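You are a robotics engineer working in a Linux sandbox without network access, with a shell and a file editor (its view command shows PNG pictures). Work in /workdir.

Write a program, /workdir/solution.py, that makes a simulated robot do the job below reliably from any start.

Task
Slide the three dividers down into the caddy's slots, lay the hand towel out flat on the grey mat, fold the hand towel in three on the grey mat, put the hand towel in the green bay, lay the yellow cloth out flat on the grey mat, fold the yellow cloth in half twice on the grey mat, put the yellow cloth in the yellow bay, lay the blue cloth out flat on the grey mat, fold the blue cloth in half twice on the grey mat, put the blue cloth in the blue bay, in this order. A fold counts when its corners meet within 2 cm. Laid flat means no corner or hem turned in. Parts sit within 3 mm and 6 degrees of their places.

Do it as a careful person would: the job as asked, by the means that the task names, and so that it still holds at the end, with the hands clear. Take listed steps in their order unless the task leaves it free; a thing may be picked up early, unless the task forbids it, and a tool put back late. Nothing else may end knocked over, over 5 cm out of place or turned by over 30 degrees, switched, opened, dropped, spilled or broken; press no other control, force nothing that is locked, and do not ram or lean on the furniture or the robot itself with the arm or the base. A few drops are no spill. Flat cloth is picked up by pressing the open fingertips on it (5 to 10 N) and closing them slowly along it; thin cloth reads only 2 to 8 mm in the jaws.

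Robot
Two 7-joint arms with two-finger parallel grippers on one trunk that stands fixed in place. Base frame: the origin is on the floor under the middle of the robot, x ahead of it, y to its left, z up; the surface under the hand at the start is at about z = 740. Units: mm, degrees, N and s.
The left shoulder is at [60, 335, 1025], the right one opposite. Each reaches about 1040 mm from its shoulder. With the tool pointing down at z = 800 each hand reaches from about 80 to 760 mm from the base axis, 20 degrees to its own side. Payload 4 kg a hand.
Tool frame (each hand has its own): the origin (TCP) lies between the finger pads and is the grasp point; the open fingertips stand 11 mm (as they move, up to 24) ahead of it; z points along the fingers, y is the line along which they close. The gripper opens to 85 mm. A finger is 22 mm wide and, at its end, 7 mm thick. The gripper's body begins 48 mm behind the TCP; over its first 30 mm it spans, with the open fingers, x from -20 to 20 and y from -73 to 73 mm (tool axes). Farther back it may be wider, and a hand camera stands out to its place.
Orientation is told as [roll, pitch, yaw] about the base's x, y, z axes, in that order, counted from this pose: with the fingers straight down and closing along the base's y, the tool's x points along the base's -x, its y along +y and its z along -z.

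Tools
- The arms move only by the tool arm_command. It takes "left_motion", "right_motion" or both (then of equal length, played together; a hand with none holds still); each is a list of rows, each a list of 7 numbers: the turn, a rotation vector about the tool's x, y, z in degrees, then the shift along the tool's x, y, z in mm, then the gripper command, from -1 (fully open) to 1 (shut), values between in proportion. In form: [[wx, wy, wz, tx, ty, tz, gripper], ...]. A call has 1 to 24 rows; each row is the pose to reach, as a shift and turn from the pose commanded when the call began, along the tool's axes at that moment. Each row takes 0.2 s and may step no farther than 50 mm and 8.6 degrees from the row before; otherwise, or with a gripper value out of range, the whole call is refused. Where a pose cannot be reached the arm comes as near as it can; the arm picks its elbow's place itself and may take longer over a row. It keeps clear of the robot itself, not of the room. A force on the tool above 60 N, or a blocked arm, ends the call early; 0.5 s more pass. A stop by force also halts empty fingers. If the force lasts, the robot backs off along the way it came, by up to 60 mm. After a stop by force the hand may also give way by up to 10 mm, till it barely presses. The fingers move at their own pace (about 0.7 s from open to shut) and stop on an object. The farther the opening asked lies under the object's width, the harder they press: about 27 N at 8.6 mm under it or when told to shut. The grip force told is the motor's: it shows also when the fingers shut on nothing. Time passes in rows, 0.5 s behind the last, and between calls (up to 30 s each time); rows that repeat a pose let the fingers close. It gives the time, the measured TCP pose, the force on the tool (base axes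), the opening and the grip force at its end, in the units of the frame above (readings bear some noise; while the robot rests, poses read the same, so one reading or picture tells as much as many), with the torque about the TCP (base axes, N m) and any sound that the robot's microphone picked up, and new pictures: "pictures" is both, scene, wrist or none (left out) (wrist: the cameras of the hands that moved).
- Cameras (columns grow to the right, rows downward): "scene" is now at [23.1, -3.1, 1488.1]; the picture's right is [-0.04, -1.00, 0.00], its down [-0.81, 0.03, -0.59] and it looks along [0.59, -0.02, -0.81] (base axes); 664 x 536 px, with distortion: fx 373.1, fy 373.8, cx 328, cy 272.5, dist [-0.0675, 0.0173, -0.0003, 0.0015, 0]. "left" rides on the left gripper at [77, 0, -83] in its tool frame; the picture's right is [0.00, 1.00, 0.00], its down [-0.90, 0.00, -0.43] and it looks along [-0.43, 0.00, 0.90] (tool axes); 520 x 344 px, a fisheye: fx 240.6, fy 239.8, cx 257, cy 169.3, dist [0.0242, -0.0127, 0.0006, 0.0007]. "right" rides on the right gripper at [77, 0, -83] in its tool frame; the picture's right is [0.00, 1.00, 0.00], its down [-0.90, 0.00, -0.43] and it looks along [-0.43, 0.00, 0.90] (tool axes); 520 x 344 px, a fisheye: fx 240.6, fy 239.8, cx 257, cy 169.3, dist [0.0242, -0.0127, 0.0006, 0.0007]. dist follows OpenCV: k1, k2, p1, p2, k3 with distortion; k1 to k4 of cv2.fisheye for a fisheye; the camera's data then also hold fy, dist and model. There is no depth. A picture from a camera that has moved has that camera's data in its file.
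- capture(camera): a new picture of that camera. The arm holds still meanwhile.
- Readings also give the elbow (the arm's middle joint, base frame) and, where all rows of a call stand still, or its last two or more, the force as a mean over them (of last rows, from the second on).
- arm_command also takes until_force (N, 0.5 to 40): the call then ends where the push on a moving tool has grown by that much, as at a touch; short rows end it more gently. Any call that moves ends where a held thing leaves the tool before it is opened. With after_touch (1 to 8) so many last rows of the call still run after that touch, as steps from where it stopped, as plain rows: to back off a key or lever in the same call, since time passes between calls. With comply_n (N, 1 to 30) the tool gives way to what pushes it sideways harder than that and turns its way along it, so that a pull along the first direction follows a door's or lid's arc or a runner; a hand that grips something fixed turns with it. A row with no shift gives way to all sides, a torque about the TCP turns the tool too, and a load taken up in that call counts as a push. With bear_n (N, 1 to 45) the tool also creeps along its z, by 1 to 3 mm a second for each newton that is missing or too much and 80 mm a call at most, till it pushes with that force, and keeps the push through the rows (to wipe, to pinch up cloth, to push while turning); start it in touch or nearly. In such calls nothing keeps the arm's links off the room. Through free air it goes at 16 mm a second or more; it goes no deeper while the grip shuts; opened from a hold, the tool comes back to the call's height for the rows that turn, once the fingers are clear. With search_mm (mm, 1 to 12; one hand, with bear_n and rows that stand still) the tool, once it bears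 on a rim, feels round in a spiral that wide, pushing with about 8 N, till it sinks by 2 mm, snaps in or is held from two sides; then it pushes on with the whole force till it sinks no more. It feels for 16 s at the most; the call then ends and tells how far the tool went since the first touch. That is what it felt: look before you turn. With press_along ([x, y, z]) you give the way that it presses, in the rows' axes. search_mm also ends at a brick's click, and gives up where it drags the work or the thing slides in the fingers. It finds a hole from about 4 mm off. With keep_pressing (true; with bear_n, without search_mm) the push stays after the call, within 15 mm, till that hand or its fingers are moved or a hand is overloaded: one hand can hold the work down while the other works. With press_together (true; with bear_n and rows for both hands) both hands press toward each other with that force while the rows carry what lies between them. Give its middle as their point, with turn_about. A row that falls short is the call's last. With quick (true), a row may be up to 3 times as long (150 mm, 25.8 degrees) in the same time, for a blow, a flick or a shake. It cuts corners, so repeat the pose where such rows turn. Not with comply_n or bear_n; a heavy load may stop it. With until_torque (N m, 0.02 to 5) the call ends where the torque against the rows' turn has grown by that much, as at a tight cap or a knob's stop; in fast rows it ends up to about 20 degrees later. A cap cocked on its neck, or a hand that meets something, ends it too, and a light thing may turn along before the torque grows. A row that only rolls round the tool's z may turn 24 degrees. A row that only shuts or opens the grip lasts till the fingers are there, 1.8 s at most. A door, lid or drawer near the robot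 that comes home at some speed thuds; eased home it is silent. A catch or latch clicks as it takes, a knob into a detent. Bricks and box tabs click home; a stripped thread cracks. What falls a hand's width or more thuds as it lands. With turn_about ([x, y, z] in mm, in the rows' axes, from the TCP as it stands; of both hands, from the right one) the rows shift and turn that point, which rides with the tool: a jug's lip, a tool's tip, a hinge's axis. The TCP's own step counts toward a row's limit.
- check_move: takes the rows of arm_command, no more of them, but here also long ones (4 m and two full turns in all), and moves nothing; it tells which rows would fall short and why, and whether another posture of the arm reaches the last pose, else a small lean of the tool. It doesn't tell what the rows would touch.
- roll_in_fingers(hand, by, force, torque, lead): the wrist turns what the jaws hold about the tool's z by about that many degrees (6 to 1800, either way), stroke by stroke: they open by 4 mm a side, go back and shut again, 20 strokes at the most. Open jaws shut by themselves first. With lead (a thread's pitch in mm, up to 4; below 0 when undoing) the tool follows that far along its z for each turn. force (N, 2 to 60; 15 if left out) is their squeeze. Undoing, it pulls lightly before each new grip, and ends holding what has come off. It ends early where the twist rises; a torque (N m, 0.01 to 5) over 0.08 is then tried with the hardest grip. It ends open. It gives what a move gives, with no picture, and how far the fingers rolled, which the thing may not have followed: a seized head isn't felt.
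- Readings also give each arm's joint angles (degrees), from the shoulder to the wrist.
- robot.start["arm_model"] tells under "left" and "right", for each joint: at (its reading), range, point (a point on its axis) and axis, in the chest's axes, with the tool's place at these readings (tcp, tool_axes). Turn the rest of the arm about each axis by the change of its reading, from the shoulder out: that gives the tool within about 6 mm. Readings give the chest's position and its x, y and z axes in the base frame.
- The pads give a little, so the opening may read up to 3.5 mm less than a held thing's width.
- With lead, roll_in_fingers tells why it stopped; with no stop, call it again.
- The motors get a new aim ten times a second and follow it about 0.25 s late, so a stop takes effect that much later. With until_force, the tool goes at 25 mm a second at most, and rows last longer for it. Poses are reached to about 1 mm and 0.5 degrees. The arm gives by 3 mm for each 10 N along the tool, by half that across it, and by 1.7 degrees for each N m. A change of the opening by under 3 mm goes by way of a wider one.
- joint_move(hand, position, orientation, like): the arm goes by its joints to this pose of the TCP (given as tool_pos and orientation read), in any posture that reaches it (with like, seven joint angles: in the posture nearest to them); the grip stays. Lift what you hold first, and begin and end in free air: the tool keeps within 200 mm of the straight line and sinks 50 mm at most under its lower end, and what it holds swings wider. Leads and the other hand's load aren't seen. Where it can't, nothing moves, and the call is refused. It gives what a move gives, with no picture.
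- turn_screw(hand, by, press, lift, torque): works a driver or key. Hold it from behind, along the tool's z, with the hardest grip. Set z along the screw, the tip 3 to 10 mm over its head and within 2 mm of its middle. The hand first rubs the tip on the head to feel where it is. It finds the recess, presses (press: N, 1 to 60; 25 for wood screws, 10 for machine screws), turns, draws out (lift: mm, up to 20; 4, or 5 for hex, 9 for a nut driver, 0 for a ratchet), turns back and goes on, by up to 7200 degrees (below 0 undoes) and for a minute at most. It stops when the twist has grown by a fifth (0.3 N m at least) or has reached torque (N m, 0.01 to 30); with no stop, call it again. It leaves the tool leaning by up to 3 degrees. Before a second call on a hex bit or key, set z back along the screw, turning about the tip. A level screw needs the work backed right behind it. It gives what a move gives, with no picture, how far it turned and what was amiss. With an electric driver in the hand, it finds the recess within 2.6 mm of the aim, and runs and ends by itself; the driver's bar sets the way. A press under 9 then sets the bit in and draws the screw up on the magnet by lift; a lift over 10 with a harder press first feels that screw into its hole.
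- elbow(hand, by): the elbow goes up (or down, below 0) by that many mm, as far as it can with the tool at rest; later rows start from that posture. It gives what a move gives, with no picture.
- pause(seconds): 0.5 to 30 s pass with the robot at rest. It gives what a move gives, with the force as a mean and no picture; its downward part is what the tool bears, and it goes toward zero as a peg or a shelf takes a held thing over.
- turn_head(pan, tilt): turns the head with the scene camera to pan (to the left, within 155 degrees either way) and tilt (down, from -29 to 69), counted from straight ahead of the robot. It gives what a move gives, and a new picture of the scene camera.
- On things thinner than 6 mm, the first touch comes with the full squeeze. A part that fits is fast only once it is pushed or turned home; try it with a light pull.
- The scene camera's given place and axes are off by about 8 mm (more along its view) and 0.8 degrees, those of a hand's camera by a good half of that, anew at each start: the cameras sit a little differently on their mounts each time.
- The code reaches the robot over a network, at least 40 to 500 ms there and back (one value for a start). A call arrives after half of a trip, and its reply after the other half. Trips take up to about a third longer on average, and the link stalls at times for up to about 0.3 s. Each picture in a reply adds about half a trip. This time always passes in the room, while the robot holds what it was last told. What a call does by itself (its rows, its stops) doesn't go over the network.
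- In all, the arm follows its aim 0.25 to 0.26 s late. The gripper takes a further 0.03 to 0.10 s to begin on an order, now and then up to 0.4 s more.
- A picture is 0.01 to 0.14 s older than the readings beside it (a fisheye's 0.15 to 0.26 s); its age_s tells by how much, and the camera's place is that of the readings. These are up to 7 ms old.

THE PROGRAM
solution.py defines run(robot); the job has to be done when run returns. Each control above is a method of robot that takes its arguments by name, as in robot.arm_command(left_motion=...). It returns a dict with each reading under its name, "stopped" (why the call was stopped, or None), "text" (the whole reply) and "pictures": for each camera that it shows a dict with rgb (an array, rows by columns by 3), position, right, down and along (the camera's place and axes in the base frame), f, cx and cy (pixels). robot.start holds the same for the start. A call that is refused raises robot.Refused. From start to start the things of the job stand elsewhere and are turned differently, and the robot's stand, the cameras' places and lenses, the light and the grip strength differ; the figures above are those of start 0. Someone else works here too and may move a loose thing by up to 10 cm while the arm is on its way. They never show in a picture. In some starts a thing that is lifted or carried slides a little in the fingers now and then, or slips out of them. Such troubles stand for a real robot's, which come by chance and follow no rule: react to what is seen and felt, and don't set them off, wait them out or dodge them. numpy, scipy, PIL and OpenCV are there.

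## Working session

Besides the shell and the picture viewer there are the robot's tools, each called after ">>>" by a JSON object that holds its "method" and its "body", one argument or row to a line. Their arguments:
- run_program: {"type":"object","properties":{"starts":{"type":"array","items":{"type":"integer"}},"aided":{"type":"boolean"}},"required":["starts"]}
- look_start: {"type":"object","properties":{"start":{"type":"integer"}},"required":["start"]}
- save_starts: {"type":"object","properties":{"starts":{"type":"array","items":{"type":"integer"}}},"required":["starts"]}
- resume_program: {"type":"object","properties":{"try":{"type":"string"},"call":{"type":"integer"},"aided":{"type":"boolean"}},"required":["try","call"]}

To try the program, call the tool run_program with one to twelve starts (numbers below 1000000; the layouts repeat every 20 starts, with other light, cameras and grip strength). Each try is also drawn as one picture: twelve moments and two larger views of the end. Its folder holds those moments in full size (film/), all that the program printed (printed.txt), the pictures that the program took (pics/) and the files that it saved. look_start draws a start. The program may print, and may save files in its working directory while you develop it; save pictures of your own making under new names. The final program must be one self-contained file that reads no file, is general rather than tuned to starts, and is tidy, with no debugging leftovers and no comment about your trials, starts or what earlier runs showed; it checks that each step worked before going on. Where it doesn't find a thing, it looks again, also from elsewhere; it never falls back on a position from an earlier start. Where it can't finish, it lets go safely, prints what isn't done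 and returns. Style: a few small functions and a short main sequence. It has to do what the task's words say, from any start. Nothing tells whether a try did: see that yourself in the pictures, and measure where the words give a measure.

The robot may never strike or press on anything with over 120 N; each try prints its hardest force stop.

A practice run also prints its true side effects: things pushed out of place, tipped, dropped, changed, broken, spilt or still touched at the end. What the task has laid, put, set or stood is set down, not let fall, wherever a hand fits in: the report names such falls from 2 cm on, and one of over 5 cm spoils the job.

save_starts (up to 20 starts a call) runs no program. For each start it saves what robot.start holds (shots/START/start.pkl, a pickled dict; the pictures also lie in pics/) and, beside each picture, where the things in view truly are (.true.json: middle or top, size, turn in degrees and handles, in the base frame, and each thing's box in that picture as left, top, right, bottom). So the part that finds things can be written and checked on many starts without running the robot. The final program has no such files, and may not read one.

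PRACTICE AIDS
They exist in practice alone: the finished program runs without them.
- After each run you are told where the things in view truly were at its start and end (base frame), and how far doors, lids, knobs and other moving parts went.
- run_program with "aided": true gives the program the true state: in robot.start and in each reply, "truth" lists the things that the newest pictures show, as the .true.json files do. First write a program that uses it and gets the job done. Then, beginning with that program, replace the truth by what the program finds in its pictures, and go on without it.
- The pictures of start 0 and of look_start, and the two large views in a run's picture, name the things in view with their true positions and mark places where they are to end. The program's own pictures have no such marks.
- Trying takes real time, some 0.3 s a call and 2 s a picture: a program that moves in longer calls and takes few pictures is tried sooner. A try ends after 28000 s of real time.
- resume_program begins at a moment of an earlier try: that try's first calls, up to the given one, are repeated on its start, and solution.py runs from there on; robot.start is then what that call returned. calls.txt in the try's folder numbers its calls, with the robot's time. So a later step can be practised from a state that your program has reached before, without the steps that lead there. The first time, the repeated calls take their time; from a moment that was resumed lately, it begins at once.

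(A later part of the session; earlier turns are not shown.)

View /workdir/view/m.png

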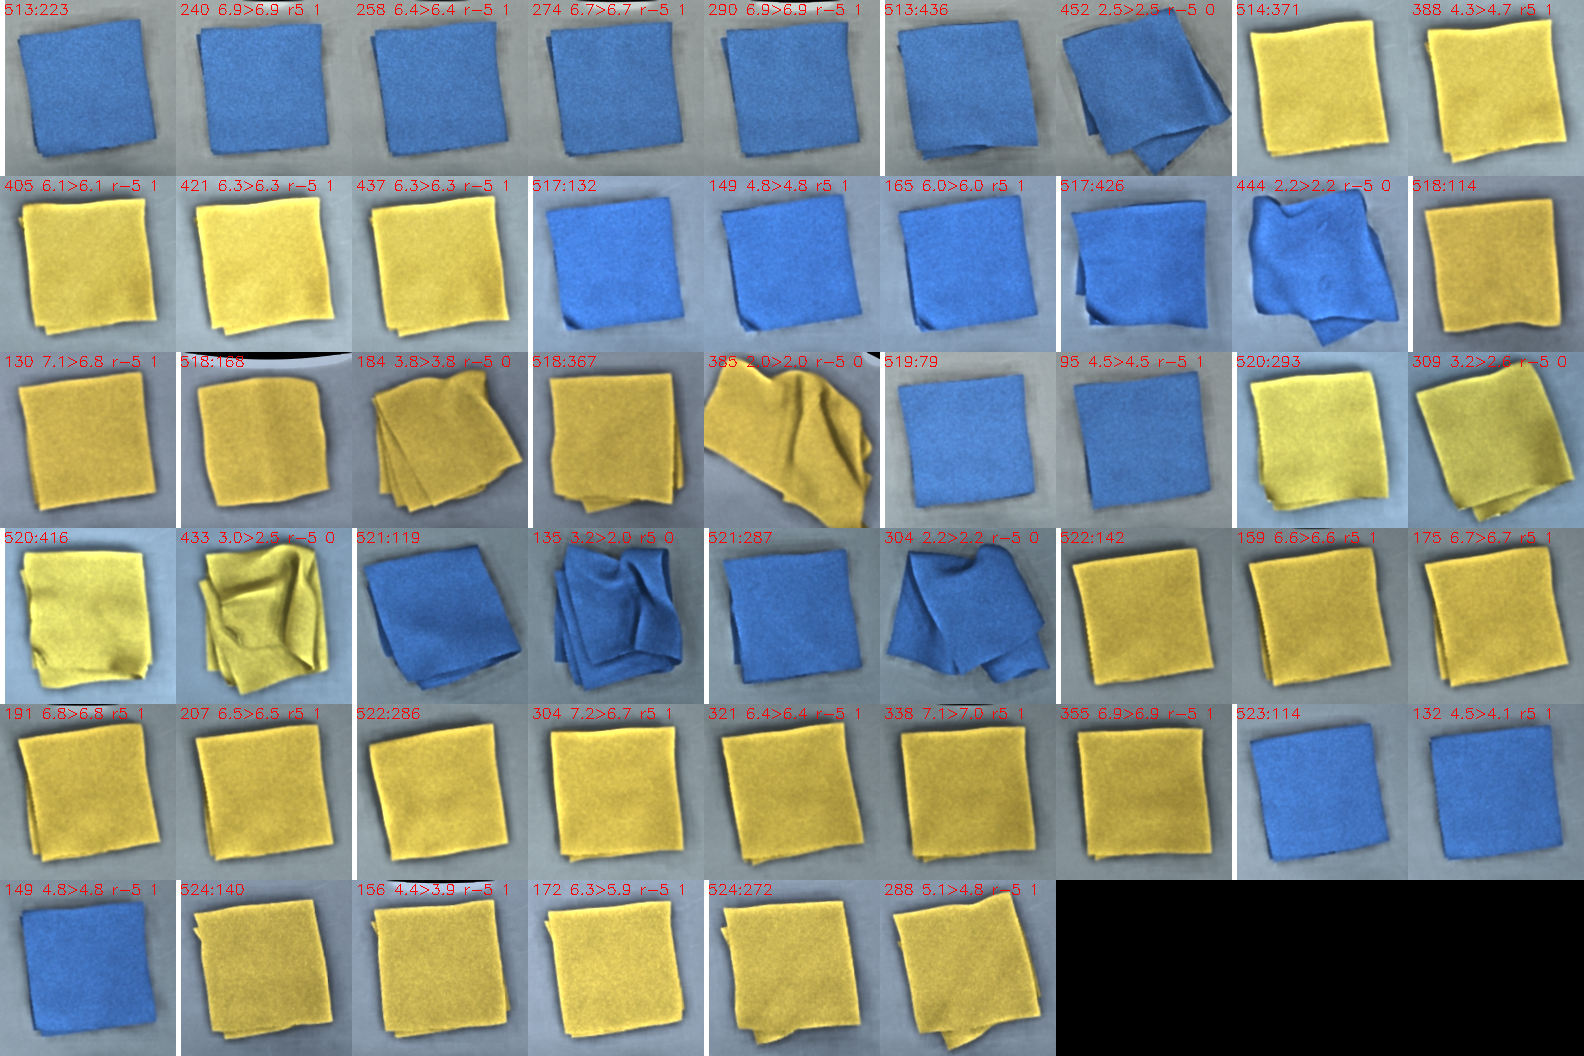

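```bash
cd /workdir && wc -l src/*.py && cat src/main.py && cat src/cloth.py
```

```text
  146 src/base.py
  251 src/caddy.py
  455 src/cloth.py
  113 src/dev.py
  316 src/dividers.py
   92 src/main.py
  225 src/rig.py
  198 src/sight.py
  127 src/vision.py
 1923 total


# ---------------------------------------------------------------- the job

NAMES = {"green": "the hand towel", "yellow": "the yellow cloth", "blue": "the blue cloth"}
# A shape that a cloth goes through: its sides along y and x, by how much they may fall short and be over,
# how far its outline may stray from straight sides, and the step that leads on from it.
Stage = namedtuple("Stage", "sides short over misfit step")


def stages(colour):
    if colour == "green":
        return [Stage(SIZES[colour], 11, 12, 8, fold_in_three), Stage((108, 256), 14, 14, 12, stow)]
    return [Stage(SIZES[colour], 11, 12, 8, fold_in_half), Stage((122, 245), 12, 8, 14, fold_again),
            Stage((121, 120), 12, 11, 10, stow)]


def has_shape(outline, stage, slack=0.0, way=90):
    """Whether a cloth has a stage's sides and straight edges, and no layer of a folded one lags far behind."""
    excess = outline.sides(way) - np.tile(stage.sides, 2)
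    return (-stage.short - slack / 3 < excess.min() and excess.max() < stage.over + slack / 3
            and outline.misfit() < stage.misfit + slack and (min(stage.sides) > 200 or outline.seams() < 0.027 + slack / 1000))


def is_stowed(room, colour, slack):
    """Whether a cloth lies within its bay, and is still folded."""
    outline, (spine, way) = trace_in_bay(room, colour), turn_to_bay(room, colour)
    return outline and has_shape(outline, stages(colour)[-1], slack, 90 + way - spine)


def next_step(colour, outline, due, tried, slack):
    """The step that a cloth's shape calls for, and the stage that is due after it. No step is tried for ever."""
    shapes = stages(colour)
    for k in (due, due - 1):
        if 0 <= k < len(shapes) and has_shape(outline, shapes[k], slack * (k == 0)) and tried.count(shapes[k].step) < 3:
            return shapes[k].step, k + 1
    blunt = max(map(outline.lack, outline.figure(90)))
    if has_shape(outline, shapes[0], 8.5) and blunt > max(outline.misfit() - 1, 6) and smooth_corner not in tried:
        return smooth_corner, 0
    return spread, 0


def put_away(room, colour):
    """Lays a cloth out, folds it and stows it; whenever it doesn't have the shape that is due, it is laid out anew."""
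    due, rim, tried, near_misses = 0, None, [], 0
    room.blocked[:] = False
    for _ in range(120):
        try:
            put_down(room, colour)
            if colour not in room.empty:
                room.empty[colour] = view_bay(room, colour), room.caddy
            elif tried[-1:] in ([], [stow]) and is_stowed(room, colour, 1 if tried else 6):
                return
            outline = find_cloth(room, colour, rim)
            step, due = next_step(colour, outline, due, tried, np.clip((near_misses - 3) / 2, 0, 10))
            near_misses = max(near_misses, 8) if due else near_misses + (outline.area > 0.93 * SIZES[colour].prod())
            tried = [step] if step is spread else tried + [step]
            rim, room.setbacks = step(room, colour, outline), 0
        except Trouble as trouble:
            rim, room.setbacks = None, min(room.setbacks + 1, 4)
            print("Trying again:", trouble)
    raise Trouble("there were too many attempts")


def let_go(room):
    """Sets down whatever is still held, and takes the hands clear."""
    holders = [hand for hand in HANDS if room.rig.holds(hand)]
    with suppress(Trouble):
        if holders[1:]:
            room.rig.grip(holders[1:], 45)
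            room.park(*holders[1:])
        if holders:
            lay_bar(room, holders[0], room.free_spot((125, 70), HANDY))
        room.park(*HANDS)


def run(robot):
    room = Room(Rig(robot))
    jobs = [(f"fitting divider {number}", fit_divider, slot) for number, slot in enumerate(SLOTS, 1)]
    jobs += [(f"folding and stowing {name}", put_away, colour) for colour, name in NAMES.items()]
    jobs += [(f"the last check of {NAMES[colour]}", put_away, colour) for colour in ("green", "yellow")]
    try:
        room.survey()
        while jobs:
            name, job, thing = jobs[0]
            job(room, thing)
            print("Done:", name)
            jobs.pop(0)
    except (Trouble, robot.Refused) as trouble:
        print(f"Stopped, as {trouble}. Not done:", "; ".join(job[0] for job in jobs))
    finally:
        let_go(room)


# ---------------------------------------------------------------- handling cloth

HEM = 50.0                          # so much of the cloth stands up between the fingers in a pinch at its edge
ASIDE = 15.0                        # a pinch's distance from a corner
LOOSE = 22.0                        # and from the left end of a small folded cloth, where its layers lie loose
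SPINES = {"green": (52, 9), "yellow": (44, 7), "blue": (44, 7)}     # a folded cloth's hem in a pinch, and its thickness
WORK = np.array([405.0, 130.0])     # cloth is laid out as near to here as there is room
# Where the fingers meet, the line that they close along, and their first opening. With a slant, the hand leans
# outward by so much and only the outer finger slides; without one, both do.
Pinch = namedtuple("Pinch", "point outward jaw slant")


def at_edge(point, outward, hem=HEM, slant=4.0):
    """A pinch with one finger on the cloth and one on the mat beside it."""
    return Pinch(point - hem * heading(outward), outward, hem + 8, slant)


def leans_to(aim):
    """The way that an aim leans, as a vector; an aim is a pose of the fingertips."""
    return np.sign(aim[3]) * heading(aim[5] - 90)


def centre(aims):
    return np.mean([aim[:2] for aim in aims.values()], 0)


def fingertips(pose, sign=1):
    """The pose of the fingertips from the TCP's; with sign -1 the other way round."""
    return shifted(pose, *sign * TIP * tool_axes(pose)[:, 2])


def lacks(room, poses, drifts):
    """By how much these hands' poses are out of reach, too near the things in the room and too near each other."""
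    covers = [balls(hand, pose, drifts and drifts[hand]) for hand, pose in poses.items()]
    found = [[strain(hand, pose) for hand, pose in poses.items()], room.intrusions(np.vstack([cover[1:9] for cover in covers]))]
    return np.concatenate(found + ([(overlaps(*covers) + covers[0][:, 3:] / 7 + 3).ravel()] if covers[1:] else [])).clip(0)


def leaned(aims, leans):
    """Poses that have the fingertips at their aims, with so much more roll and pitch."""
    return {hand: fingertips(aims[hand] + [0, 0, 0, *lean, 0], -1) for hand, lean in zip(aims, np.reshape(leans, (-1, 2)))}


def leaning(room, aims, roll_cost=1.5, drifts=None, start=None):
    """The least leans with which the hands can have their fingertips at these aims, and how awkward that is."""
    costs = np.tile([roll_cost / 4, 1 / 4], len(aims))
    if not lacks(room, leaned(aims, 0 * costs), drifts).any():
        return 0 * costs, 0.0
    fit = least_squares(lambda leans: np.concatenate([2 * lacks(room, leaned(aims, leans), drifts), costs * leans]),
                        start if np.any(start) else 3.0 * (costs < 1), x_scale=1.0, ftol=2e-2, max_nfev=16)
    return fit.x, length(fit.fun)


def course(aims, keys, way):
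    """Aims for hands that move as one. A key is their middle's x, y and height, their turn, and their lean toward way."""
    keys = np.array(keys, float)
    steps = np.vstack([keys[:1], *[np.linspace(a, b, 2 + int(max(abs(b[3] - a[3]) / 25, length(b[:2] - a[:2]) / 150)))[1:]
                                   for a, b in zip(keys, keys[1:])]])
    return [{hand: np.array([*placed([x, y, turn], aim[:2] - centre(aims)), aim[2] + height,
                             lean * np.sign(wrap(aim[5] + keys[-1, 3] - way)), 0, aim[5] + turn]) for hand, aim in aims.items()}
            for x, y, height, turn, lean in steps]


def slope(end, way, turn, hang, run, lean):
    """Keys that let hanging cloth come to rest, and then lay it down along way over a run that ends at end."""
    heights = [hang + 30] * 3 + [*np.linspace(hang + 10, 17, 5)]
    return [(*end - (1 - k) * run * heading(way), height, turn, lean * (0.3 + 0.7 * k))
            for k, height in zip((0, 0, 0, 0, 0.25, 0.5, 0.75, 1), heights)]


def site(room, way, depth, breadth):
    """The middle of a free place for a cloth that is so deep along way."""
    return room.free_spot(box((0, 0), way, depth, breadth).max(0) + (15, 70), WORK)


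def free_turn(hand, aim, point, yaw):
    """The turn that takes a hand from an aim to this yaw at point, the way round that its wrist allows."""
    goal = np.array([*point, 0, 0, 0, yaw])
    return wrap(yaw - aim[5]) + SIDE[hand] * (wind(hand, goal) - wind(hand, aim) - winding(hand, aim, goal))


def ease(steps):
    """Turns a hand less wherever its wrist would meet its stop on a course. Tells by how much at the most."""
    most = 0
    for before, aims in zip(steps, steps[1:]):
        for hand, aim in aims.items():
            there = wind(hand, before[hand]) + winding(hand, before[hand], aim)
            excess = there - np.clip(there, 36, 342)
            aim[5] -= SIDE[hand] * excess
            most = max(most, abs(excess))
    return most


def plan(room, pinches, route, orders=None):
    """The best aims for these pinches, and what speaks against them; route gives the course that follows from aims."""
    options = []
    for order, turns in product(orders or permutations(HANDS, len(pinches)), product((90, -90), repeat=len(pinches))):
        aims, cost = {}, 0
        for hand, turn, (point, outward, jaw, slant) in zip(order, turns, pinches):
            aims[hand] = np.array([*point, room.mat, slant * turn / 90, 0, outward + turn])
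            under = placed([*point + leans_to(aims[hand]) * jaw / 2, outward], grid((-1, -1), (1, 1), 0.25) * (jaw / 2 + 13, 14))
            cost += 250 * (lookup(np.float32(room.blocked), TABLE, under).mean() + room.in_caddy(under, 5).any())
            cost += 0.01 * abs(wind(hand, aims[hand]) - wind(hand, room.rig.pose(hand)))
            cost += max(-SIDE[hand] * point[1] - 130, 0) / 4 * (len(pinches) == 1)
        if all(strain(hand, aim) < 250 and 28 < wind(hand, aim) < 350 for hand, aim in aims.items()):
            steps = [aims, *route(aims)]
            options.append((cost + (ease(steps) / 8) ** 1.5, steps))
    best = np.inf, None
    for cost, steps in sorted(options, key=lambda option: option[0]):
        for step, roll_cost, weight in ((steps[0], 20, 1), (steps[-1], 1.5, 0.3), (steps[-5], 1.5, 0.3)):
            cost += weight * leaning(room, step, roll_cost)[1] if cost < best[0] else 0
        best = min(best, (cost, steps[0]), key=lambda found: found[0])
    return best


def scooping(pose, side, jaw, gap, steepest):
    """Where a hand goes from pose as its fingers shut from jaw to gap: the inner one stays, the outer one keeps to the mat."""
    def tips(pose, gap):
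        return pose[:3] + np.array([(0, side * gap / 2, TIP - 4), (0, -side * (gap / 2 + 7), TIP - 4)]) @ tool_axes(pose).T

    tilted = pose + [0, 0, 0, side * np.clip(abs(pose[3]) * (jaw / max(gap, 1) - 1), 0, max(steepest - abs(pose[3]), 0)), 0, 0]
    inner, outer = tips(pose, jaw) - tips(tilted, gap)
    return shifted(tilted, *inner[:2], outer[2])


def press(room, aims, jaw, force):
    """Presses the fingertips, so far apart, on the cloth."""
    rig, receded = room.rig, 0.0022 * max(jaw ** 2 - 2500, 0)
    poses = leaned(aims, leaning(room, aims, 20)[0])
    poses = {hand: shifted(pose, *leans_to(aims[hand]) * jaw / 2, -receded) for hand, pose in poses.items()}
    room.reach({hand: shifted(pose, dz=65) for hand, pose in poses.items()}, jaw)
    stopped = rig.move({hand: shifted(pose, dz=26) for hand, pose in poses.items()}, 120)
    if stopped or any(rig.force(hand)[2] > 6 for hand in aims):
        raise Trouble("a hand was stopped on its way to the cloth")
    rig.move({hand: shifted(pose, dz=1) for hand, pose in poses.items()}, 25, until_force=5)
    rig.grip(aims, jaw, rows=3, bear_n=force)
    if any(rig.pose(hand)[2] > pose[2] + RIM - 6 for hand, pose in poses.items()):
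        raise Trouble("something hard lies under the fingers")


def pinch(room, aims, jaw, force=10, steepest=0):
    """Presses the open fingertips on the cloth, shuts them slowly and lifts a little."""
    def follow(hand, gap):
        return scooping(rig.pose(hand), np.sign(aims[hand][3]), rig.opening[hand], gap, steepest)

    rig = room.rig
    press(room, aims, jaw, force)
    for _ in range(3):
        rig.opening.update({hand: min(rig.width(hand), jaw) for hand in aims})
        if not rig.grip(aims, 0, max(int(max(rig.opening[hand] for hand in aims) / 4.5), 1), follow, bear_n=force):
            break
    if max(map(rig.width, aims)) > 35:
        raise Trouble("something hard lies between the fingers")
    rig.move({hand: shifted(rig.pose(hand), dz=13) for hand in aims}, 60, rest=1)
    check_hold(rig, aims)


def check_hold(rig, hands):
    if not all(rig.holds(hand) for hand in hands):
        raise Trouble("the cloth is not in the fingers")


def carry(room, steps, speed, **options):
    """Takes the fingertips, with the cloth in them, through a course."""
    rig = room.rig
    rig.settle(*steps[0])
    goals = {hand: [rig.pose(hand)] for hand in steps[0]}
    leans = np.ravel([(0, rig.pose(hand)[4]) for hand in goals])
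    ease([{hand: rig.pose(hand) for hand in goals}, *steps])
    for aims in steps:
        drifts = {hand: rig.drifts(hand, *in_steps([rig.unwound(hand, [*goals[hand], pose])], 240))[-1]
                  for hand, pose in leaned(aims, leans).items()}
        leans = leaning(room, aims, drifts=drifts, start=leans)[0]
        for hand, pose in leaned(aims, leans).items():
            goals[hand].append(pose)
    goals = {hand: poses[1:] for hand, poses in goals.items()}
    if rig.clash(goals) > 8:
        raise Clash("the arms would meet")
    stopped = rig.move(goals, speed, **options)
    check_hold(rig, goals)
    if stopped and "until_force" not in options:
        raise Trouble("a hand was stopped with the cloth")
    return stopped


def lay(room, steps, speed, gape=30, draw=((15, 30), (25, 90)), **options):
    """Carries the cloth through a course and lets go; each hand draws off the way it leans, and the hem falls that way."""
    rig = room.rig
    if carry(room, steps, speed, rest=1, **options):
        raise Trouble("a hand was stopped with the cloth")
    rig.grip(steps[-1], gape, rows=1)
    room.let_go = centre(steps[-1])
    rig.move({hand: [shifted(rig.pose(hand), *ahead * leans_to(aim), up) for ahead, up in draw]
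              for hand, aim in steps[-1].items()}, 150)


def shift(room, pinches, route, speed, force=10, **release):
    """Pinches the cloth, carries it along a route and lets go."""
    cost, aims = plan(room, pinches, route)
    if cost > 30:
        raise Trouble("the cloth lies awkwardly")
    pinch(room, aims, pinches[0].jaw, force)
    lay(room, route(aims), speed, **release)


# ---------------------------------------------------------------- spreading

def detour(room, start, end):
    """A point that leads from start to end round the caddy, as far as that is worth the way."""
    def cost(via):
        line = np.vstack([np.linspace(start, via, 30), np.linspace(via, end, 30)])
        over = (np.abs(local(room.caddy, line)) < CADDY_HALF + 45).all(1).mean()
        return (length(via - start) + length(end - via)) * (1 + 3 * over)

    corners = box(room.caddy[:2], room.caddy[2], *2 * CADDY_HALF + 120)
    return min([(start + end) / 2, *corners[corners[:, 0] > 300]], key=cost)


def drawing_out(room, colour, aims):
    """The course on which one hand lets the cloth hang and draws it out along the mat, which brings a corner out."""
    (hand, aim), = aims.items()
    hang = length(SIZES[colour]) - HEM
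    run = min(hang + 45, 370)
    end = room.free_spot((100, run / 2 + 10), WORK) + (0, run / 2)
    turn, via = free_turn(hand, aim, end, 180 * (aim[3] <= 0)), detour(room, aim[:2], end - (0, run))
    return course(aims, [(*aim[:2], hang / 2, 0, 0), (*aim[:2], hang + 45, 0, 0), (*via, hang + 45, turn / 2, 0),
                         *slope(end, 90, turn, hang, run, 30)], 90)


def spread_by_one(room, colour, aims):
    steps, depth = drawing_out(room, colour, aims), length(SIZES[colour])
    lay(room, steps, 220)
    return box(centre(steps[-1]) + (0, HEM - depth / 2), 90, depth, 180)


def line_of(aims):
    """The way from the right hand to the left one, and their distance."""
    apart = (aims["left"] - aims["right"])[:2]
    return 90 + wrap(bearing(apart) - 90), length(apart)


def abreast(aims, span):
    """Two hands' aims, but so far apart and with the fingers closing across the line through them."""
    line = line_of(aims)[0]
    return {hand: np.array([*centre(aims) + SIDE[hand] * span / 2 * heading(line), *aim[2:5], aim[5] + wrap(line - aim[5], 180)])
            for hand, aim in aims.items()}


def laying_out(room, colour, aims, first, ahead=False):
    """The course from a first key on which two hands lay the cloth out; and where it then lies.

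    Thin cloth is laid with its pinched hems pointing back, for only then do they fall outward.
    """
    (long, short), (line, span) = SIZES[colour], line_of(aims)
    depth = short if span > 255 else long if abs(span + 2 * ASIDE - short) < 16 else length(SIZES[colour]) - 20
    reverse = long == short and sum(map(leans_to, aims.values())) @ heading(line - 90) > 0.5
    goal, way, run = (90, 0, 225) if span > 255 or ahead else (180, -90, 275) if reverse else (0, -90, 345)
    breadth = max(span + 2 * ASIDE, short)
    middle = site(room, way, depth, breadth)
    keys = slope(middle + (depth / 2 - HEM) * heading(way), way, goal - line, depth - HEM, run, 45)
    return course(aims, [first, *keys], way), box(middle, way, depth, breadth)


def spread_by_two(room, colour, aims):
    """Lets the cloth hang from two pinches, draws it taut between them and lays it out along the mat."""
    (line, span), hang = line_of(aims), length(SIZES[colour]) - HEM
    middle, spot, turn = centre(aims), room.free_spot((120, 150), WORK + (0, 90)), np.clip(line, 45, 135) - line
    keys = [(*middle + (spot - middle) * far, high * hang, turned * turn, 0)
            for far, high, turned in ((0.05, 0.25, 0.55), (0.15, 0.55, 1), (0.5, 1, 1), (1, 1, 1))]
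    carry(room, course(abreast(aims, max(span - 12, 125)), keys, 0), 220)
    carry(room, course(abreast(aims, hang), keys[-1:], 0), 25, until_force=2)
    span = line_of({hand: fingertips(room.rig.pose(hand)) for hand in HANDS})[1] - 7
    try:
        steps, rim = laying_out(room, colour, abreast(aims, span), keys[-1])
        lay(room, steps, 190)
    except Clash:
        steps, rim = laying_out(room, colour, abreast(aims, span), keys[-1], ahead=True)
        lay(room, steps, 190)
    return rim


def edge_holds(room, colour, outline):
    """For a nearly flat cloth: the ends of each edge, worth more if it is whole.

    The edge that was held last is best left to hang out, unless a hem is turned in: then the opposite one is.
    """
    figure, tucked = outline.figure(90), outline.area < 0.94 * SIZES[colour].prod() and outline.misfit() < 19
    for a, b in zip(figure, np.roll(figure, -1, 0)):
        blunt = max(outline.lack(a), outline.lack(b))
        to_hang = unit((a + b) / 2 - outline.middle) @ unit(room.let_go - outline.middle) * (-1 if tucked else 1) > 0.7
        worth = 30 * np.exp(-np.clip(blunt, 3, 12) / 6 - np.abs(length(b - a) - SIZES[colour]).min() / 12 - (1.3 + tucked) * to_hang)
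        yield worth, [at_edge(point, bearing(b - a) - 90) for point in (a + 19 * unit(b - a), b - 19 * unit(b - a))]


def corner_holds(colour, outline):
    """Pairs of corners, and corners with a stretch of edge, each with how likely lifting them is to spread the cloth."""
    corners, (long, short), aside = outline.corners()[:6], SIZES[colour], int(ASIDE) + 1
    for a, b in combinations(corners, 2):
        span, line = length(a.tip - b.tip), bearing(a.tip - b.tip)
        ends = [min(c.at - aside, c.at + aside, key=lambda at: abs(heading(outline.edge(at)[1] - line)[0])) for c in (a, b)]
        straight = outline.bow(a.at, a.at + int(wrap(b.at - a.at, len(outline.rim)))) < 16
        edge = 8 if straight and abs(span - short) < 14 else 5 if straight and abs(span - long) < 14 else 0.3 if span > long + 14 else 1
        if span > 130:
            yield (a.score + 0.08) * (b.score + 0.08) * edge, [at_edge(*outline.edge(at)) for at in ends]
    for corner, k in product(corners[:3], (1, -1)):
        runs = [run for run in range(150, 240, 15) if outline.bow(corner.at, corner.at + k * run) < 11]
        if runs:
            yield 0.6 * corner.score ** 1.5 * runs[-1] / 200, [at_edge(*outline.edge(corner.at + k * r)) for r in (aside, runs[-1] - 14)]


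def holds(room, colour, outline):
    """Ways to take hold of a cloth that is to be spread, as their worth and their pinches."""
    share, misfit, corners = outline.area / SIZES[colour].prod(), outline.misfit(), outline.corners()[:3]
    for corner, k in product(corners, (16, -16)):
        yield 0.05 * (corner.score + 0.08), [at_edge(*outline.edge(corner.at + k))]
    if share > 0.86 and misfit < 30:
        yield from edge_holds(room, colour, outline)
    elif share < 0.56 and misfit < 15:          # folded: only its top layer is taken
        for corner in corners:
            outward = outline.edge(corner.at)[1]
            yield corner.score + 0.2, [Pinch(corner.tip - 52 * heading(outward), outward, 50, 0)]
    else:
        yield from corner_holds(colour, outline)


def spread(room, colour, outline):
    """Lifts the cloth by the most promising one or two places and lays it out again. Tells where it lies."""
    def route(aims):
        if len(aims) == 1:
            return drawing_out(room, colour, aims)
        return laying_out(room, colour, abreast(aims, line_of(aims)[1]), (*centre(aims), 200, 0, 0))[0]

    options = [(worth * room.chance.lognormal(0, 0.4 + 0.5 * room.setbacks), pinches) for worth, pinches in holds(room, colour, outline)]
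    best, choice = 0, None
    for worth, pinches in sorted(options, key=lambda option: -option[0]):
        if worth > best:
            cost, aims = plan(room, pinches, route)
            if cost < 25 and worth * np.exp(-cost / 12) > best:
                best, choice = worth * np.exp(-cost / 12), (aims, pinches[0].jaw)
    if choice is None:
        return fetch(room, colour, outline)
    pinch(room, *choice)
    return (spread_by_two if len(choice[0]) == 2 else spread_by_one)(room, colour, choice[0])


def fetch(room, colour, outline):
    """Draws out a cloth that has no edge free, by a place that is well clear of the caddy's walls."""
    spots, depths = outline.grid[outline.mask][::37], outline.depth[outline.mask][::37]
    clearances = length(spots[:, None] - room.walls()).min(1)
    reaches = np.min([length(spots - SHOULDER[hand][:2]) for hand in HANDS], 0)
    worths = depths.clip(0, 25) + 3 * clearances.clip(0, 55) - (reaches - 700).clip(0)
    spot = spots[room.chance.normal(worths, 1 + 3 * room.setbacks).argmax()]
    plans = [plan(room, [Pinch(spot, way, 48, 0)], lambda aims: drawing_out(room, colour, aims)) for way in range(0, 180, 45)]
    aims = min(plans, key=lambda found: found[0])[1]
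    if aims is None or length(spot - room.walls()).min() < 40:
        raise Trouble(f"the {colour} cloth is out of reach")
    pinch(room, aims, 48, 7)
    return spread_by_one(room, colour, aims)


def smooth_corner(room, colour, outline):
    """Holds the cloth down with one finger, and strokes its bluntest corner outward with the other."""
    rig, corner = room.rig, max(outline.figure(90), key=outline.lack)
    way, inside, jaw = unit(corner - outline.middle), 1.5 * outline.lack(corner) + 12, 12
    cost, aims = plan(room, [Pinch(corner - inside * way, bearing(way), jaw, -2.7)], lambda aims: [aims] * 5)
    if cost > 30:
        raise Trouble("the cloth lies awkwardly")
    press(room, aims, jaw, 6)
    rig.grip(aims, min(jaw + inside + 10, 75), 11, lambda hand, gap: shifted(rig.pose(hand), *way * (gap - jaw) / 2), bear_n=6)
    return outline.rim


def put_down(room, colour):
    """Ends a move that went wrong: cloth that is still aloft is laid down by one hand."""
    rig = room.rig
    aloft = [hand for hand in HANDS if rig.holds(hand) and rig.pose(hand)[2] > room.mat + 80][:1]
    shut = [hand for hand in HANDS if rig.opening[hand] < 20 and hand not in aloft]
    if shut:
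        rig.grip(shut, 45, rows=1)
    for hand in aloft:
        room.reach({hand: rig.pose(hand)})
        spread_by_one(room, colour, {hand: np.array([*fingertips(rig.pose(hand))[:2], room.mat, 0, 0, rig.pose(hand)[5]])})


# ---------------------------------------------------------------- folding and stowing

def near_ends(left, right):
    """The places for two pinches on a line across a cloth."""
    way = unit(left - right)
    return left - (LOOSE if length(left - right) < 150 else ASIDE) * way, right + ASIDE * way


def crease(outline, way, share, jaw=48):
    """Pinches on a line across way, this share of the way from the rear edge; the cloth's depth and breadth."""
    rear_left, rear_right, front_right, front_left = outline.figure(way)
    left, right = rear_left + share * (front_left - rear_left), rear_right + share * (front_right - rear_right)
    pinches = [Pinch(point, bearing(left - right) - 90, jaw, 0) for point in near_ends(left, right)]
    return pinches, length(front_left + front_right - rear_left - rear_right) / 2, length(left - right)


def fold_in_half(room, colour, outline, way=-83, jaw=48, force=10):
    """Lifts the cloth by its middle line and lays both halves down together, with the fold toward way."""
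    pinches, depth, breadth = crease(outline, way, 0.5, jaw)
    hang, middle = (depth - jaw) / 2, site(room, way, depth / 2, breadth)
    keys = slope(middle + (depth / 4 - jaw / 2) * heading(way), way, wrap(way - pinches[0].outward), hang, hang + 35, 30)
    shift(room, pinches, lambda aims: course(aims, [(*centre(aims), k * hang, 0, 0) for k in (0.6, 1.2)] + keys, way), 115, force=force)
    return box(middle, way, depth / 2, breadth)


def fold_in_three(room, colour, outline, draw=((30, 0), (40, 80))):
    """Lifts the towel by the line at a third, lays its long part out and turns the rest back onto that."""
    pinches, depth, breadth = crease(outline, 90, 0.322)
    middle, turn, hang = site(room, 90, depth / 3, breadth) + (0, 30), wrap(90 - pinches[0].outward), depth * 0.678 - 22
    x, tail = middle - (0, depth / 6)
    path = [*[(-40, hang + 25, 0)] * 3, (-40, hang + 8, 0), (70, 138, 0), (185, 60, 0), (150, 88, 5), (118, 100, 10),
            (73, 76, 24), (38, 48, 35), (15, 26, 40)]
    keys = [(x, tail + ahead, height, turn, lean) for ahead, height, lean in path]
    shift(room, pinches, lambda aims: course(aims, [(*centre(aims), k * hang, 0, 0) for k in (0.5, 0.8)] + keys, -90), 120, draw=draw)
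    return box(middle, 90, depth / 3, breadth)


def fold_again(room, colour, outline):
    return fold_in_half(room, colour, outline, 7, 66, 16)


def turn_to_bay(room, colour):
    """The way that the fold round all a cloth's layers faces on the mat, and the way that it is to face in the bay."""
    return (90, 180 + wrap(room.caddy[2], 180)) if colour == "green" else (7, wrap(room.caddy[2], 90) - 3 * (colour == "yellow"))


def stow(room, colour, outline):
    """Takes the folded cloth by both ends of the fold that runs round all its layers, and lays it down in its bay."""
    def route(aims):
        back, turn = centre(aims) - 25 * heading(outward), wrap(way - outward)
        keys = [(*bay + ahead * heading(way), height, turn, 28) for ahead, height in path]
        return course(aims, [(*back, 0.7 * hang, 0, 10), (*back, depth + 35, 0, 10), *keys], way)

    view_bay(room, colour)
    bay, (spine, way), (hem, thickness) = placed(room.caddy, BAYS[colour][0]), turn_to_bay(room, colour), SPINES[colour]
    rear_left, rear_right, front_right, front_left = outline.figure(spine)
    along, depth = unit(front_left - front_right), length(front_left + front_right - rear_left - rear_right) / 2
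    outward, hang, first = bearing(along) - 90, depth - hem + 4, 11 - depth / 2
    path = [(first, depth + 35)] * 3 + [(first + k * (depth - hem), FLOOR + 18 + (hang - 14) * (1 - k ** 1.4)) for k in (0, 0.3, 0.55, 0.8, 1)]
    pinches = [at_edge(end, outward, hem, np.degrees(thickness / (hem + 8))) for end in near_ends(front_left, front_right)]
    cost, aims = plan(room, pinches, route, [HANDS[::-1] if spine > 45 else HANDS])
    if cost > 30:
        raise Trouble("the cloth lies awkwardly")
    pinch(room, aims, hem + 8, steepest=21)
    if min(map(room.rig.width, HANDS)) < 0.53 * thickness:
        raise Trouble("not all layers are in the fingers")
    steps = route(aims)
    carry(room, steps[:-5], 130)
    lay(room, steps[-5:], 25, 34, until_force=10)
```

```bash
cd /workdir && cat exp/e11.py && cat exp/e9.py && cat build.sh
```

```text
import glob
RNG = np.random.default_rng(START + 22); CAP = [1050]; PENDING = [None]
class TimeUp(Exception): pass
def bandit(names, file):
    lines = [l.split() for f in glob.glob(os.getcwd().split("_start")[0] + "_start*/" + file) for l in open(f)]
    def sample(name):
        results = [int(l[1]) for l in lines if len(l) == 2 and l[0] == name]
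        return RNG.beta(1.5 + 0.5 * sum(results), 1 + 0.6 * (len(results) - sum(results)))
    return max(names, key=sample)
_view_cloth = view_cloth
def view_cloth(room, colour, rim=None, lowest=320):
    if _clock[0] > CAP[0] + 110 or _clock[0] > CAP[0] and not TAG[0].startswith(("F", "S")): raise TimeUp
    o = _view_cloth(room, colour, rim, 230 if TAG[0].startswith(("F2", "S")) else lowest)
    print("SEEN", colour, "after", TAG[0], o.sides(), "misfit", round(o.misfit(), 1), "share", round(o.area / SIZES[colour].prod(), 3), "at", o.middle.round(),
          "seams %.3f" % o.seams(), "lacks", [round(o.lack(c)) for c in o.figure(90)])
    if PENDING[0]:
        moved = change(BEFORE[0], o); good = moved < 7.5 and o.seams() < max(BEFORE[0].seams() + 0.012, 0.027)
        print("CHANGE %.1f" % moved)
        print("RESULT", PENDING[0], int(good), SHOTS)
        with open("stack.txt", "a") as f: f.write("%s %d\n" % (PENDING[0], good))
    TAG[0], PENDING[0] = "-", None
    return o
SHOTS = {}
def shoot(room, hands, name):
    for hand in hands:
        room.rig.picture(hand); SHOTS[name + hand[0]] = _n[0]
def load(rig, hand):
    force, pose = np.array(rig.last[hand + "_contact_force"]), rig.pose(hand)
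    return np.array([force, rig.last[hand + "_wrist_torque"] - np.cross(0.021 * tool_axes(pose)[:, 2], force)])
def centre_of_pressure(rig, hand, free, outward):
    force, torque = load(rig, hand) - free
    return 1000 * torque @ np.cross([*heading(outward), 0], (0, 0, 1)) / max(force[2], 4)
def change(a, b):
    from scipy.spatial import cKDTree
    best = 99
    for turn in (-12, 0, 12):
        p, q = placed([0, 0, turn], a.rim[::2] - a.middle), b.rim - b.middle; tree = cKDTree(q)
        x = least_squares(lambda x: tree.query(placed(x, p))[0], np.zeros(3) + 0.1, diff_step=0.3, max_nfev=30).x
        for _ in range(40):
            m = placed(x, p); t = q[tree.query(m)[1]]; u, v = p - p.mean(0), t - t.mean(0)
            ang = np.degrees(np.arctan2((u[:, 0] * v[:, 1] - u[:, 1] * v[:, 0]).sum(), (u * v).sum()))
            x = np.array([*t.mean(0) - placed([0, 0, ang], p.mean(0)), ang])
        best = min(best, max(tree.query(m)[0].max(), cKDTree(m).query(q)[0].max()))
    return best
#            kind, hem or inset, from the closed end, jaw, force
VARIANTS = {"T": ("top", 17, 0.5, 50, 12), "U": ("top", 32, 0.5, 58, 16), "S": ("hem", 31, 0.5, 39, 10), "N": ("hem", 42, 0.3, 50, 10)}
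def stow(room, colour, outline, name=None):
    def route(aims):
        back, turn = centre(aims) - 25 * heading(outward), wrap(way - outward)
        keys = [(*target + ahead * heading(way), height, turn, lean) for ahead, height in path]
        return course(aims, [(*back, 0.5 * depth, 0, lean / 3), (*back, depth + 35, 0, lean / 3), *keys], way)
    name = name or bandit(list(VARIANTS), "stack.txt"); TAG[0] = "S " + name; SHOTS.clear(); rig = room.rig
    kind, hem, share, jaw, force = VARIANTS[name]
    target, way, lean = site(room, 90, 122, 150) + (0, 30), 7, 28 * (kind == "hem")
    rear_left, rear_right, front_right, front_left = outline.figure(7)
    along, depth = unit(front_left - front_right), length(front_left + front_right - rear_left - rear_right) / 2
    outward, end = bearing(along) - 90, outline.nearest(front_right + share * (front_left - front_right))
    last = depth / 2 - hem + 13
    path = [(-11 - depth / 2, depth + 35)] * 3 + [(-11 - depth / 2 + k * (last + 11 + depth / 2), 18 + (depth - 24) * (1 - k ** 1.15)) for k in (0, 0.3, 0.55, 0.8, 1)]
    pinches = [at_edge(end, outward, hem, np.degrees(3.2 / jaw)) if kind == "hem" else Pinch(end - hem * heading(outward), outward + 90, jaw, 0)]
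    cost, aims = plan(room, pinches, route)
    if cost > 30:
        raise Trouble("the cloth lies awkwardly")
    PENDING[0], BEFORE[0] = name, outline
    try: pinch(room, aims, jaw, force, 21 * (kind == "hem"))
    finally: shoot(room, aims, "c")
    steps = route(aims)
    carry(room, steps[:-5], 130)
    shoot(room, [*aims, "scene"], "d"); print("HANGING", [room.rig.width(h) for h in aims], [room.rig.force(h) for h in aims])
    if kind == "hem":
        lay(room, steps[-5:], 25, 34, until_force=10)
    else:
        carry(room, steps[-5:], 60)
        rig.move({hand: shifted(rig.pose(hand), dz=-18) for hand in aims}, 25, until_force=4)
        shoot(room, aims, "e")
        rig.grip(aims, 0, rows=2, bear_n=8)
        rig.grip(aims, jaw + 2, 11, bear_n=8)
        shoot(room, aims, "g")
        rig.move({hand: shifted(rig.pose(hand), dz=95) for hand in aims}, 120)
    return box(target, 0, 135, 135)
BEFORE = [None]
_press = press
def press(room, aims, jaw, force):
    _press(room, aims, jaw, force)
    if TAG[0] == "F2":
        rig = room.rig
        rig.move({"left": shifted(rig.pose("left"), dz=11)}, 60)
        rig.grip(["right"], jaw - 15, rows=3, bear_n=force)
        shoot(room, ["left"], "x")
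        rig.move({"left": shifted(rig.pose("left"), dz=-9)}, 40, jaw - 6)
        rig.command({hand: rig.rows(hand, [rig.pose(hand)] * 3) for hand in aims}, bear_n=force)
def tagged(name, tag):
    f = globals()[name]
    def g(room, colour, outline, *a, **k):
        if TAG[0] == "-" or tag == "fetch":
            TAG[0] = tag(colour, outline) if callable(tag) else tag
            if tag == "R s": draw(outline, "R")
        return f(room, colour, outline, *a, **k)
    globals()[name] = g
tagged("fold_in_half", "F1"); tagged("fold_again", "F2"); tagged("fetch", "fetch"); tagged("smooth_corner", "R s")
tagged("spread", lambda c, o: "sp A" if o.area / SIZES[c].prod() > 0.86 and o.misfit() < 30 else "spread")
_pinch2 = pinch
def pinch(room, aims, *a, **k):
    _pinch2(room, aims, *a, **k)
    if TAG[0] == "F2": shoot(room, aims, "f"); print("F2SHOT")
def dev(robot):
    room = load_state(robot, "/workdir/runs/020_start%d/state_survey.pkl" % START)
    room.park(*HANDS); room.chance = np.random.default_rng(START)
    colour = "blue" if START % 2 else "yellow"
    due, rim, tried = 0, None, []
    room.blocked[:] = False
    try:
        for _ in range(200):
            try:
                put_down(room, colour)
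                outline = find_cloth(room, colour, rim)
                rough = due >= 2 and np.abs(outline.sides() - 124).max() < 17 and outline.misfit() < 17 and outline.seams() < 0.06 and tried.count(stow) < 4
                step, due = (stow, 3) if rough else next_step(colour, outline, due, tried, 5)
                tried = [step] if step is spread else tried + [step]
                rim, room.setbacks = step(room, colour, outline), 0
            except Trouble as trouble:
                rim, room.setbacks = None, min(room.setbacks + 1, 4)
                print("Trying again:", trouble)
    except TimeUp:
        print("time up")
CAP = [2900]
class TimeUp(Exception): pass
_view_cloth = view_cloth
def view_cloth(room, colour, rim=None, lowest=320):
    if _clock[0] > CAP[0] + 150 or _clock[0] > CAP[0] and not TAG[0].startswith(("F", "S")): raise TimeUp
    o = _view_cloth(room, colour, rim, lowest)
    print("SEEN", colour, "after", TAG[0], o.sides(), "misfit", round(o.misfit(), 1), "share", round(o.area / SIZES[colour].prod(), 3), "at", o.middle.round(),
          "seams %.3f" % o.seams(), "lacks", [round(o.lack(c)) for c in o.figure(90)])
    TAG[0] = "-"
    return o
_is_stowed = is_stowed
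def is_stowed(room, colour, slack):
    ok = _is_stowed(room, colour, slack); print("STOWED" if ok else "NOT-STOWED", colour); TAG[0] = "-"
    return ok
def tagged(name, tag):
    f = globals()[name]
    def g(room, colour, outline, *a, **k):
        if TAG[0] == "-" or tag == "fetch":
            TAG[0] = tag(colour, outline) if callable(tag) else tag
            if tag == "R s": draw(outline, "R")
        return f(room, colour, outline, *a, **k)
    globals()[name] = g
tagged("fold_in_half", "F1"); tagged("fold_again", "F2"); tagged("fold_in_three", "F3"); tagged("fetch", "fetch"); tagged("stow", "SR"); tagged("smooth_corner", "R s")
tagged("spread", lambda c, o: "sp A" if o.area / SIZES[c].prod() > 0.86 and o.misfit() < 30 else "spread")
_survey = Room.survey
def survey(self):
    _survey(self); save_state(self, "survey")
Room.survey = survey
_fit_divider = fit_divider
def fit_divider(room, slot):
    _fit_divider(room, slot)
    if len(room.filled) == 3: print("DIVIDERS DONE")
def dev(robot):
    try: whole(robot)
    except TimeUp: print("time up")
#!/bin/bash
# usage: build.sh experiment.py   (dev build)  |  build.sh (final build)
cd /workdir/src
parts=""; for f in base vision rig caddy dividers sight cloth main; do [ -f $f.py ] && parts="$parts $f.py"; done
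if [ -n "$1" ]; then cat $parts dev.py ../exp/$1 > ../solution.py; else cat $parts > ../solution.py; fi
python3 -m py_compile ../solution.py && wc -l ../solution.py
```

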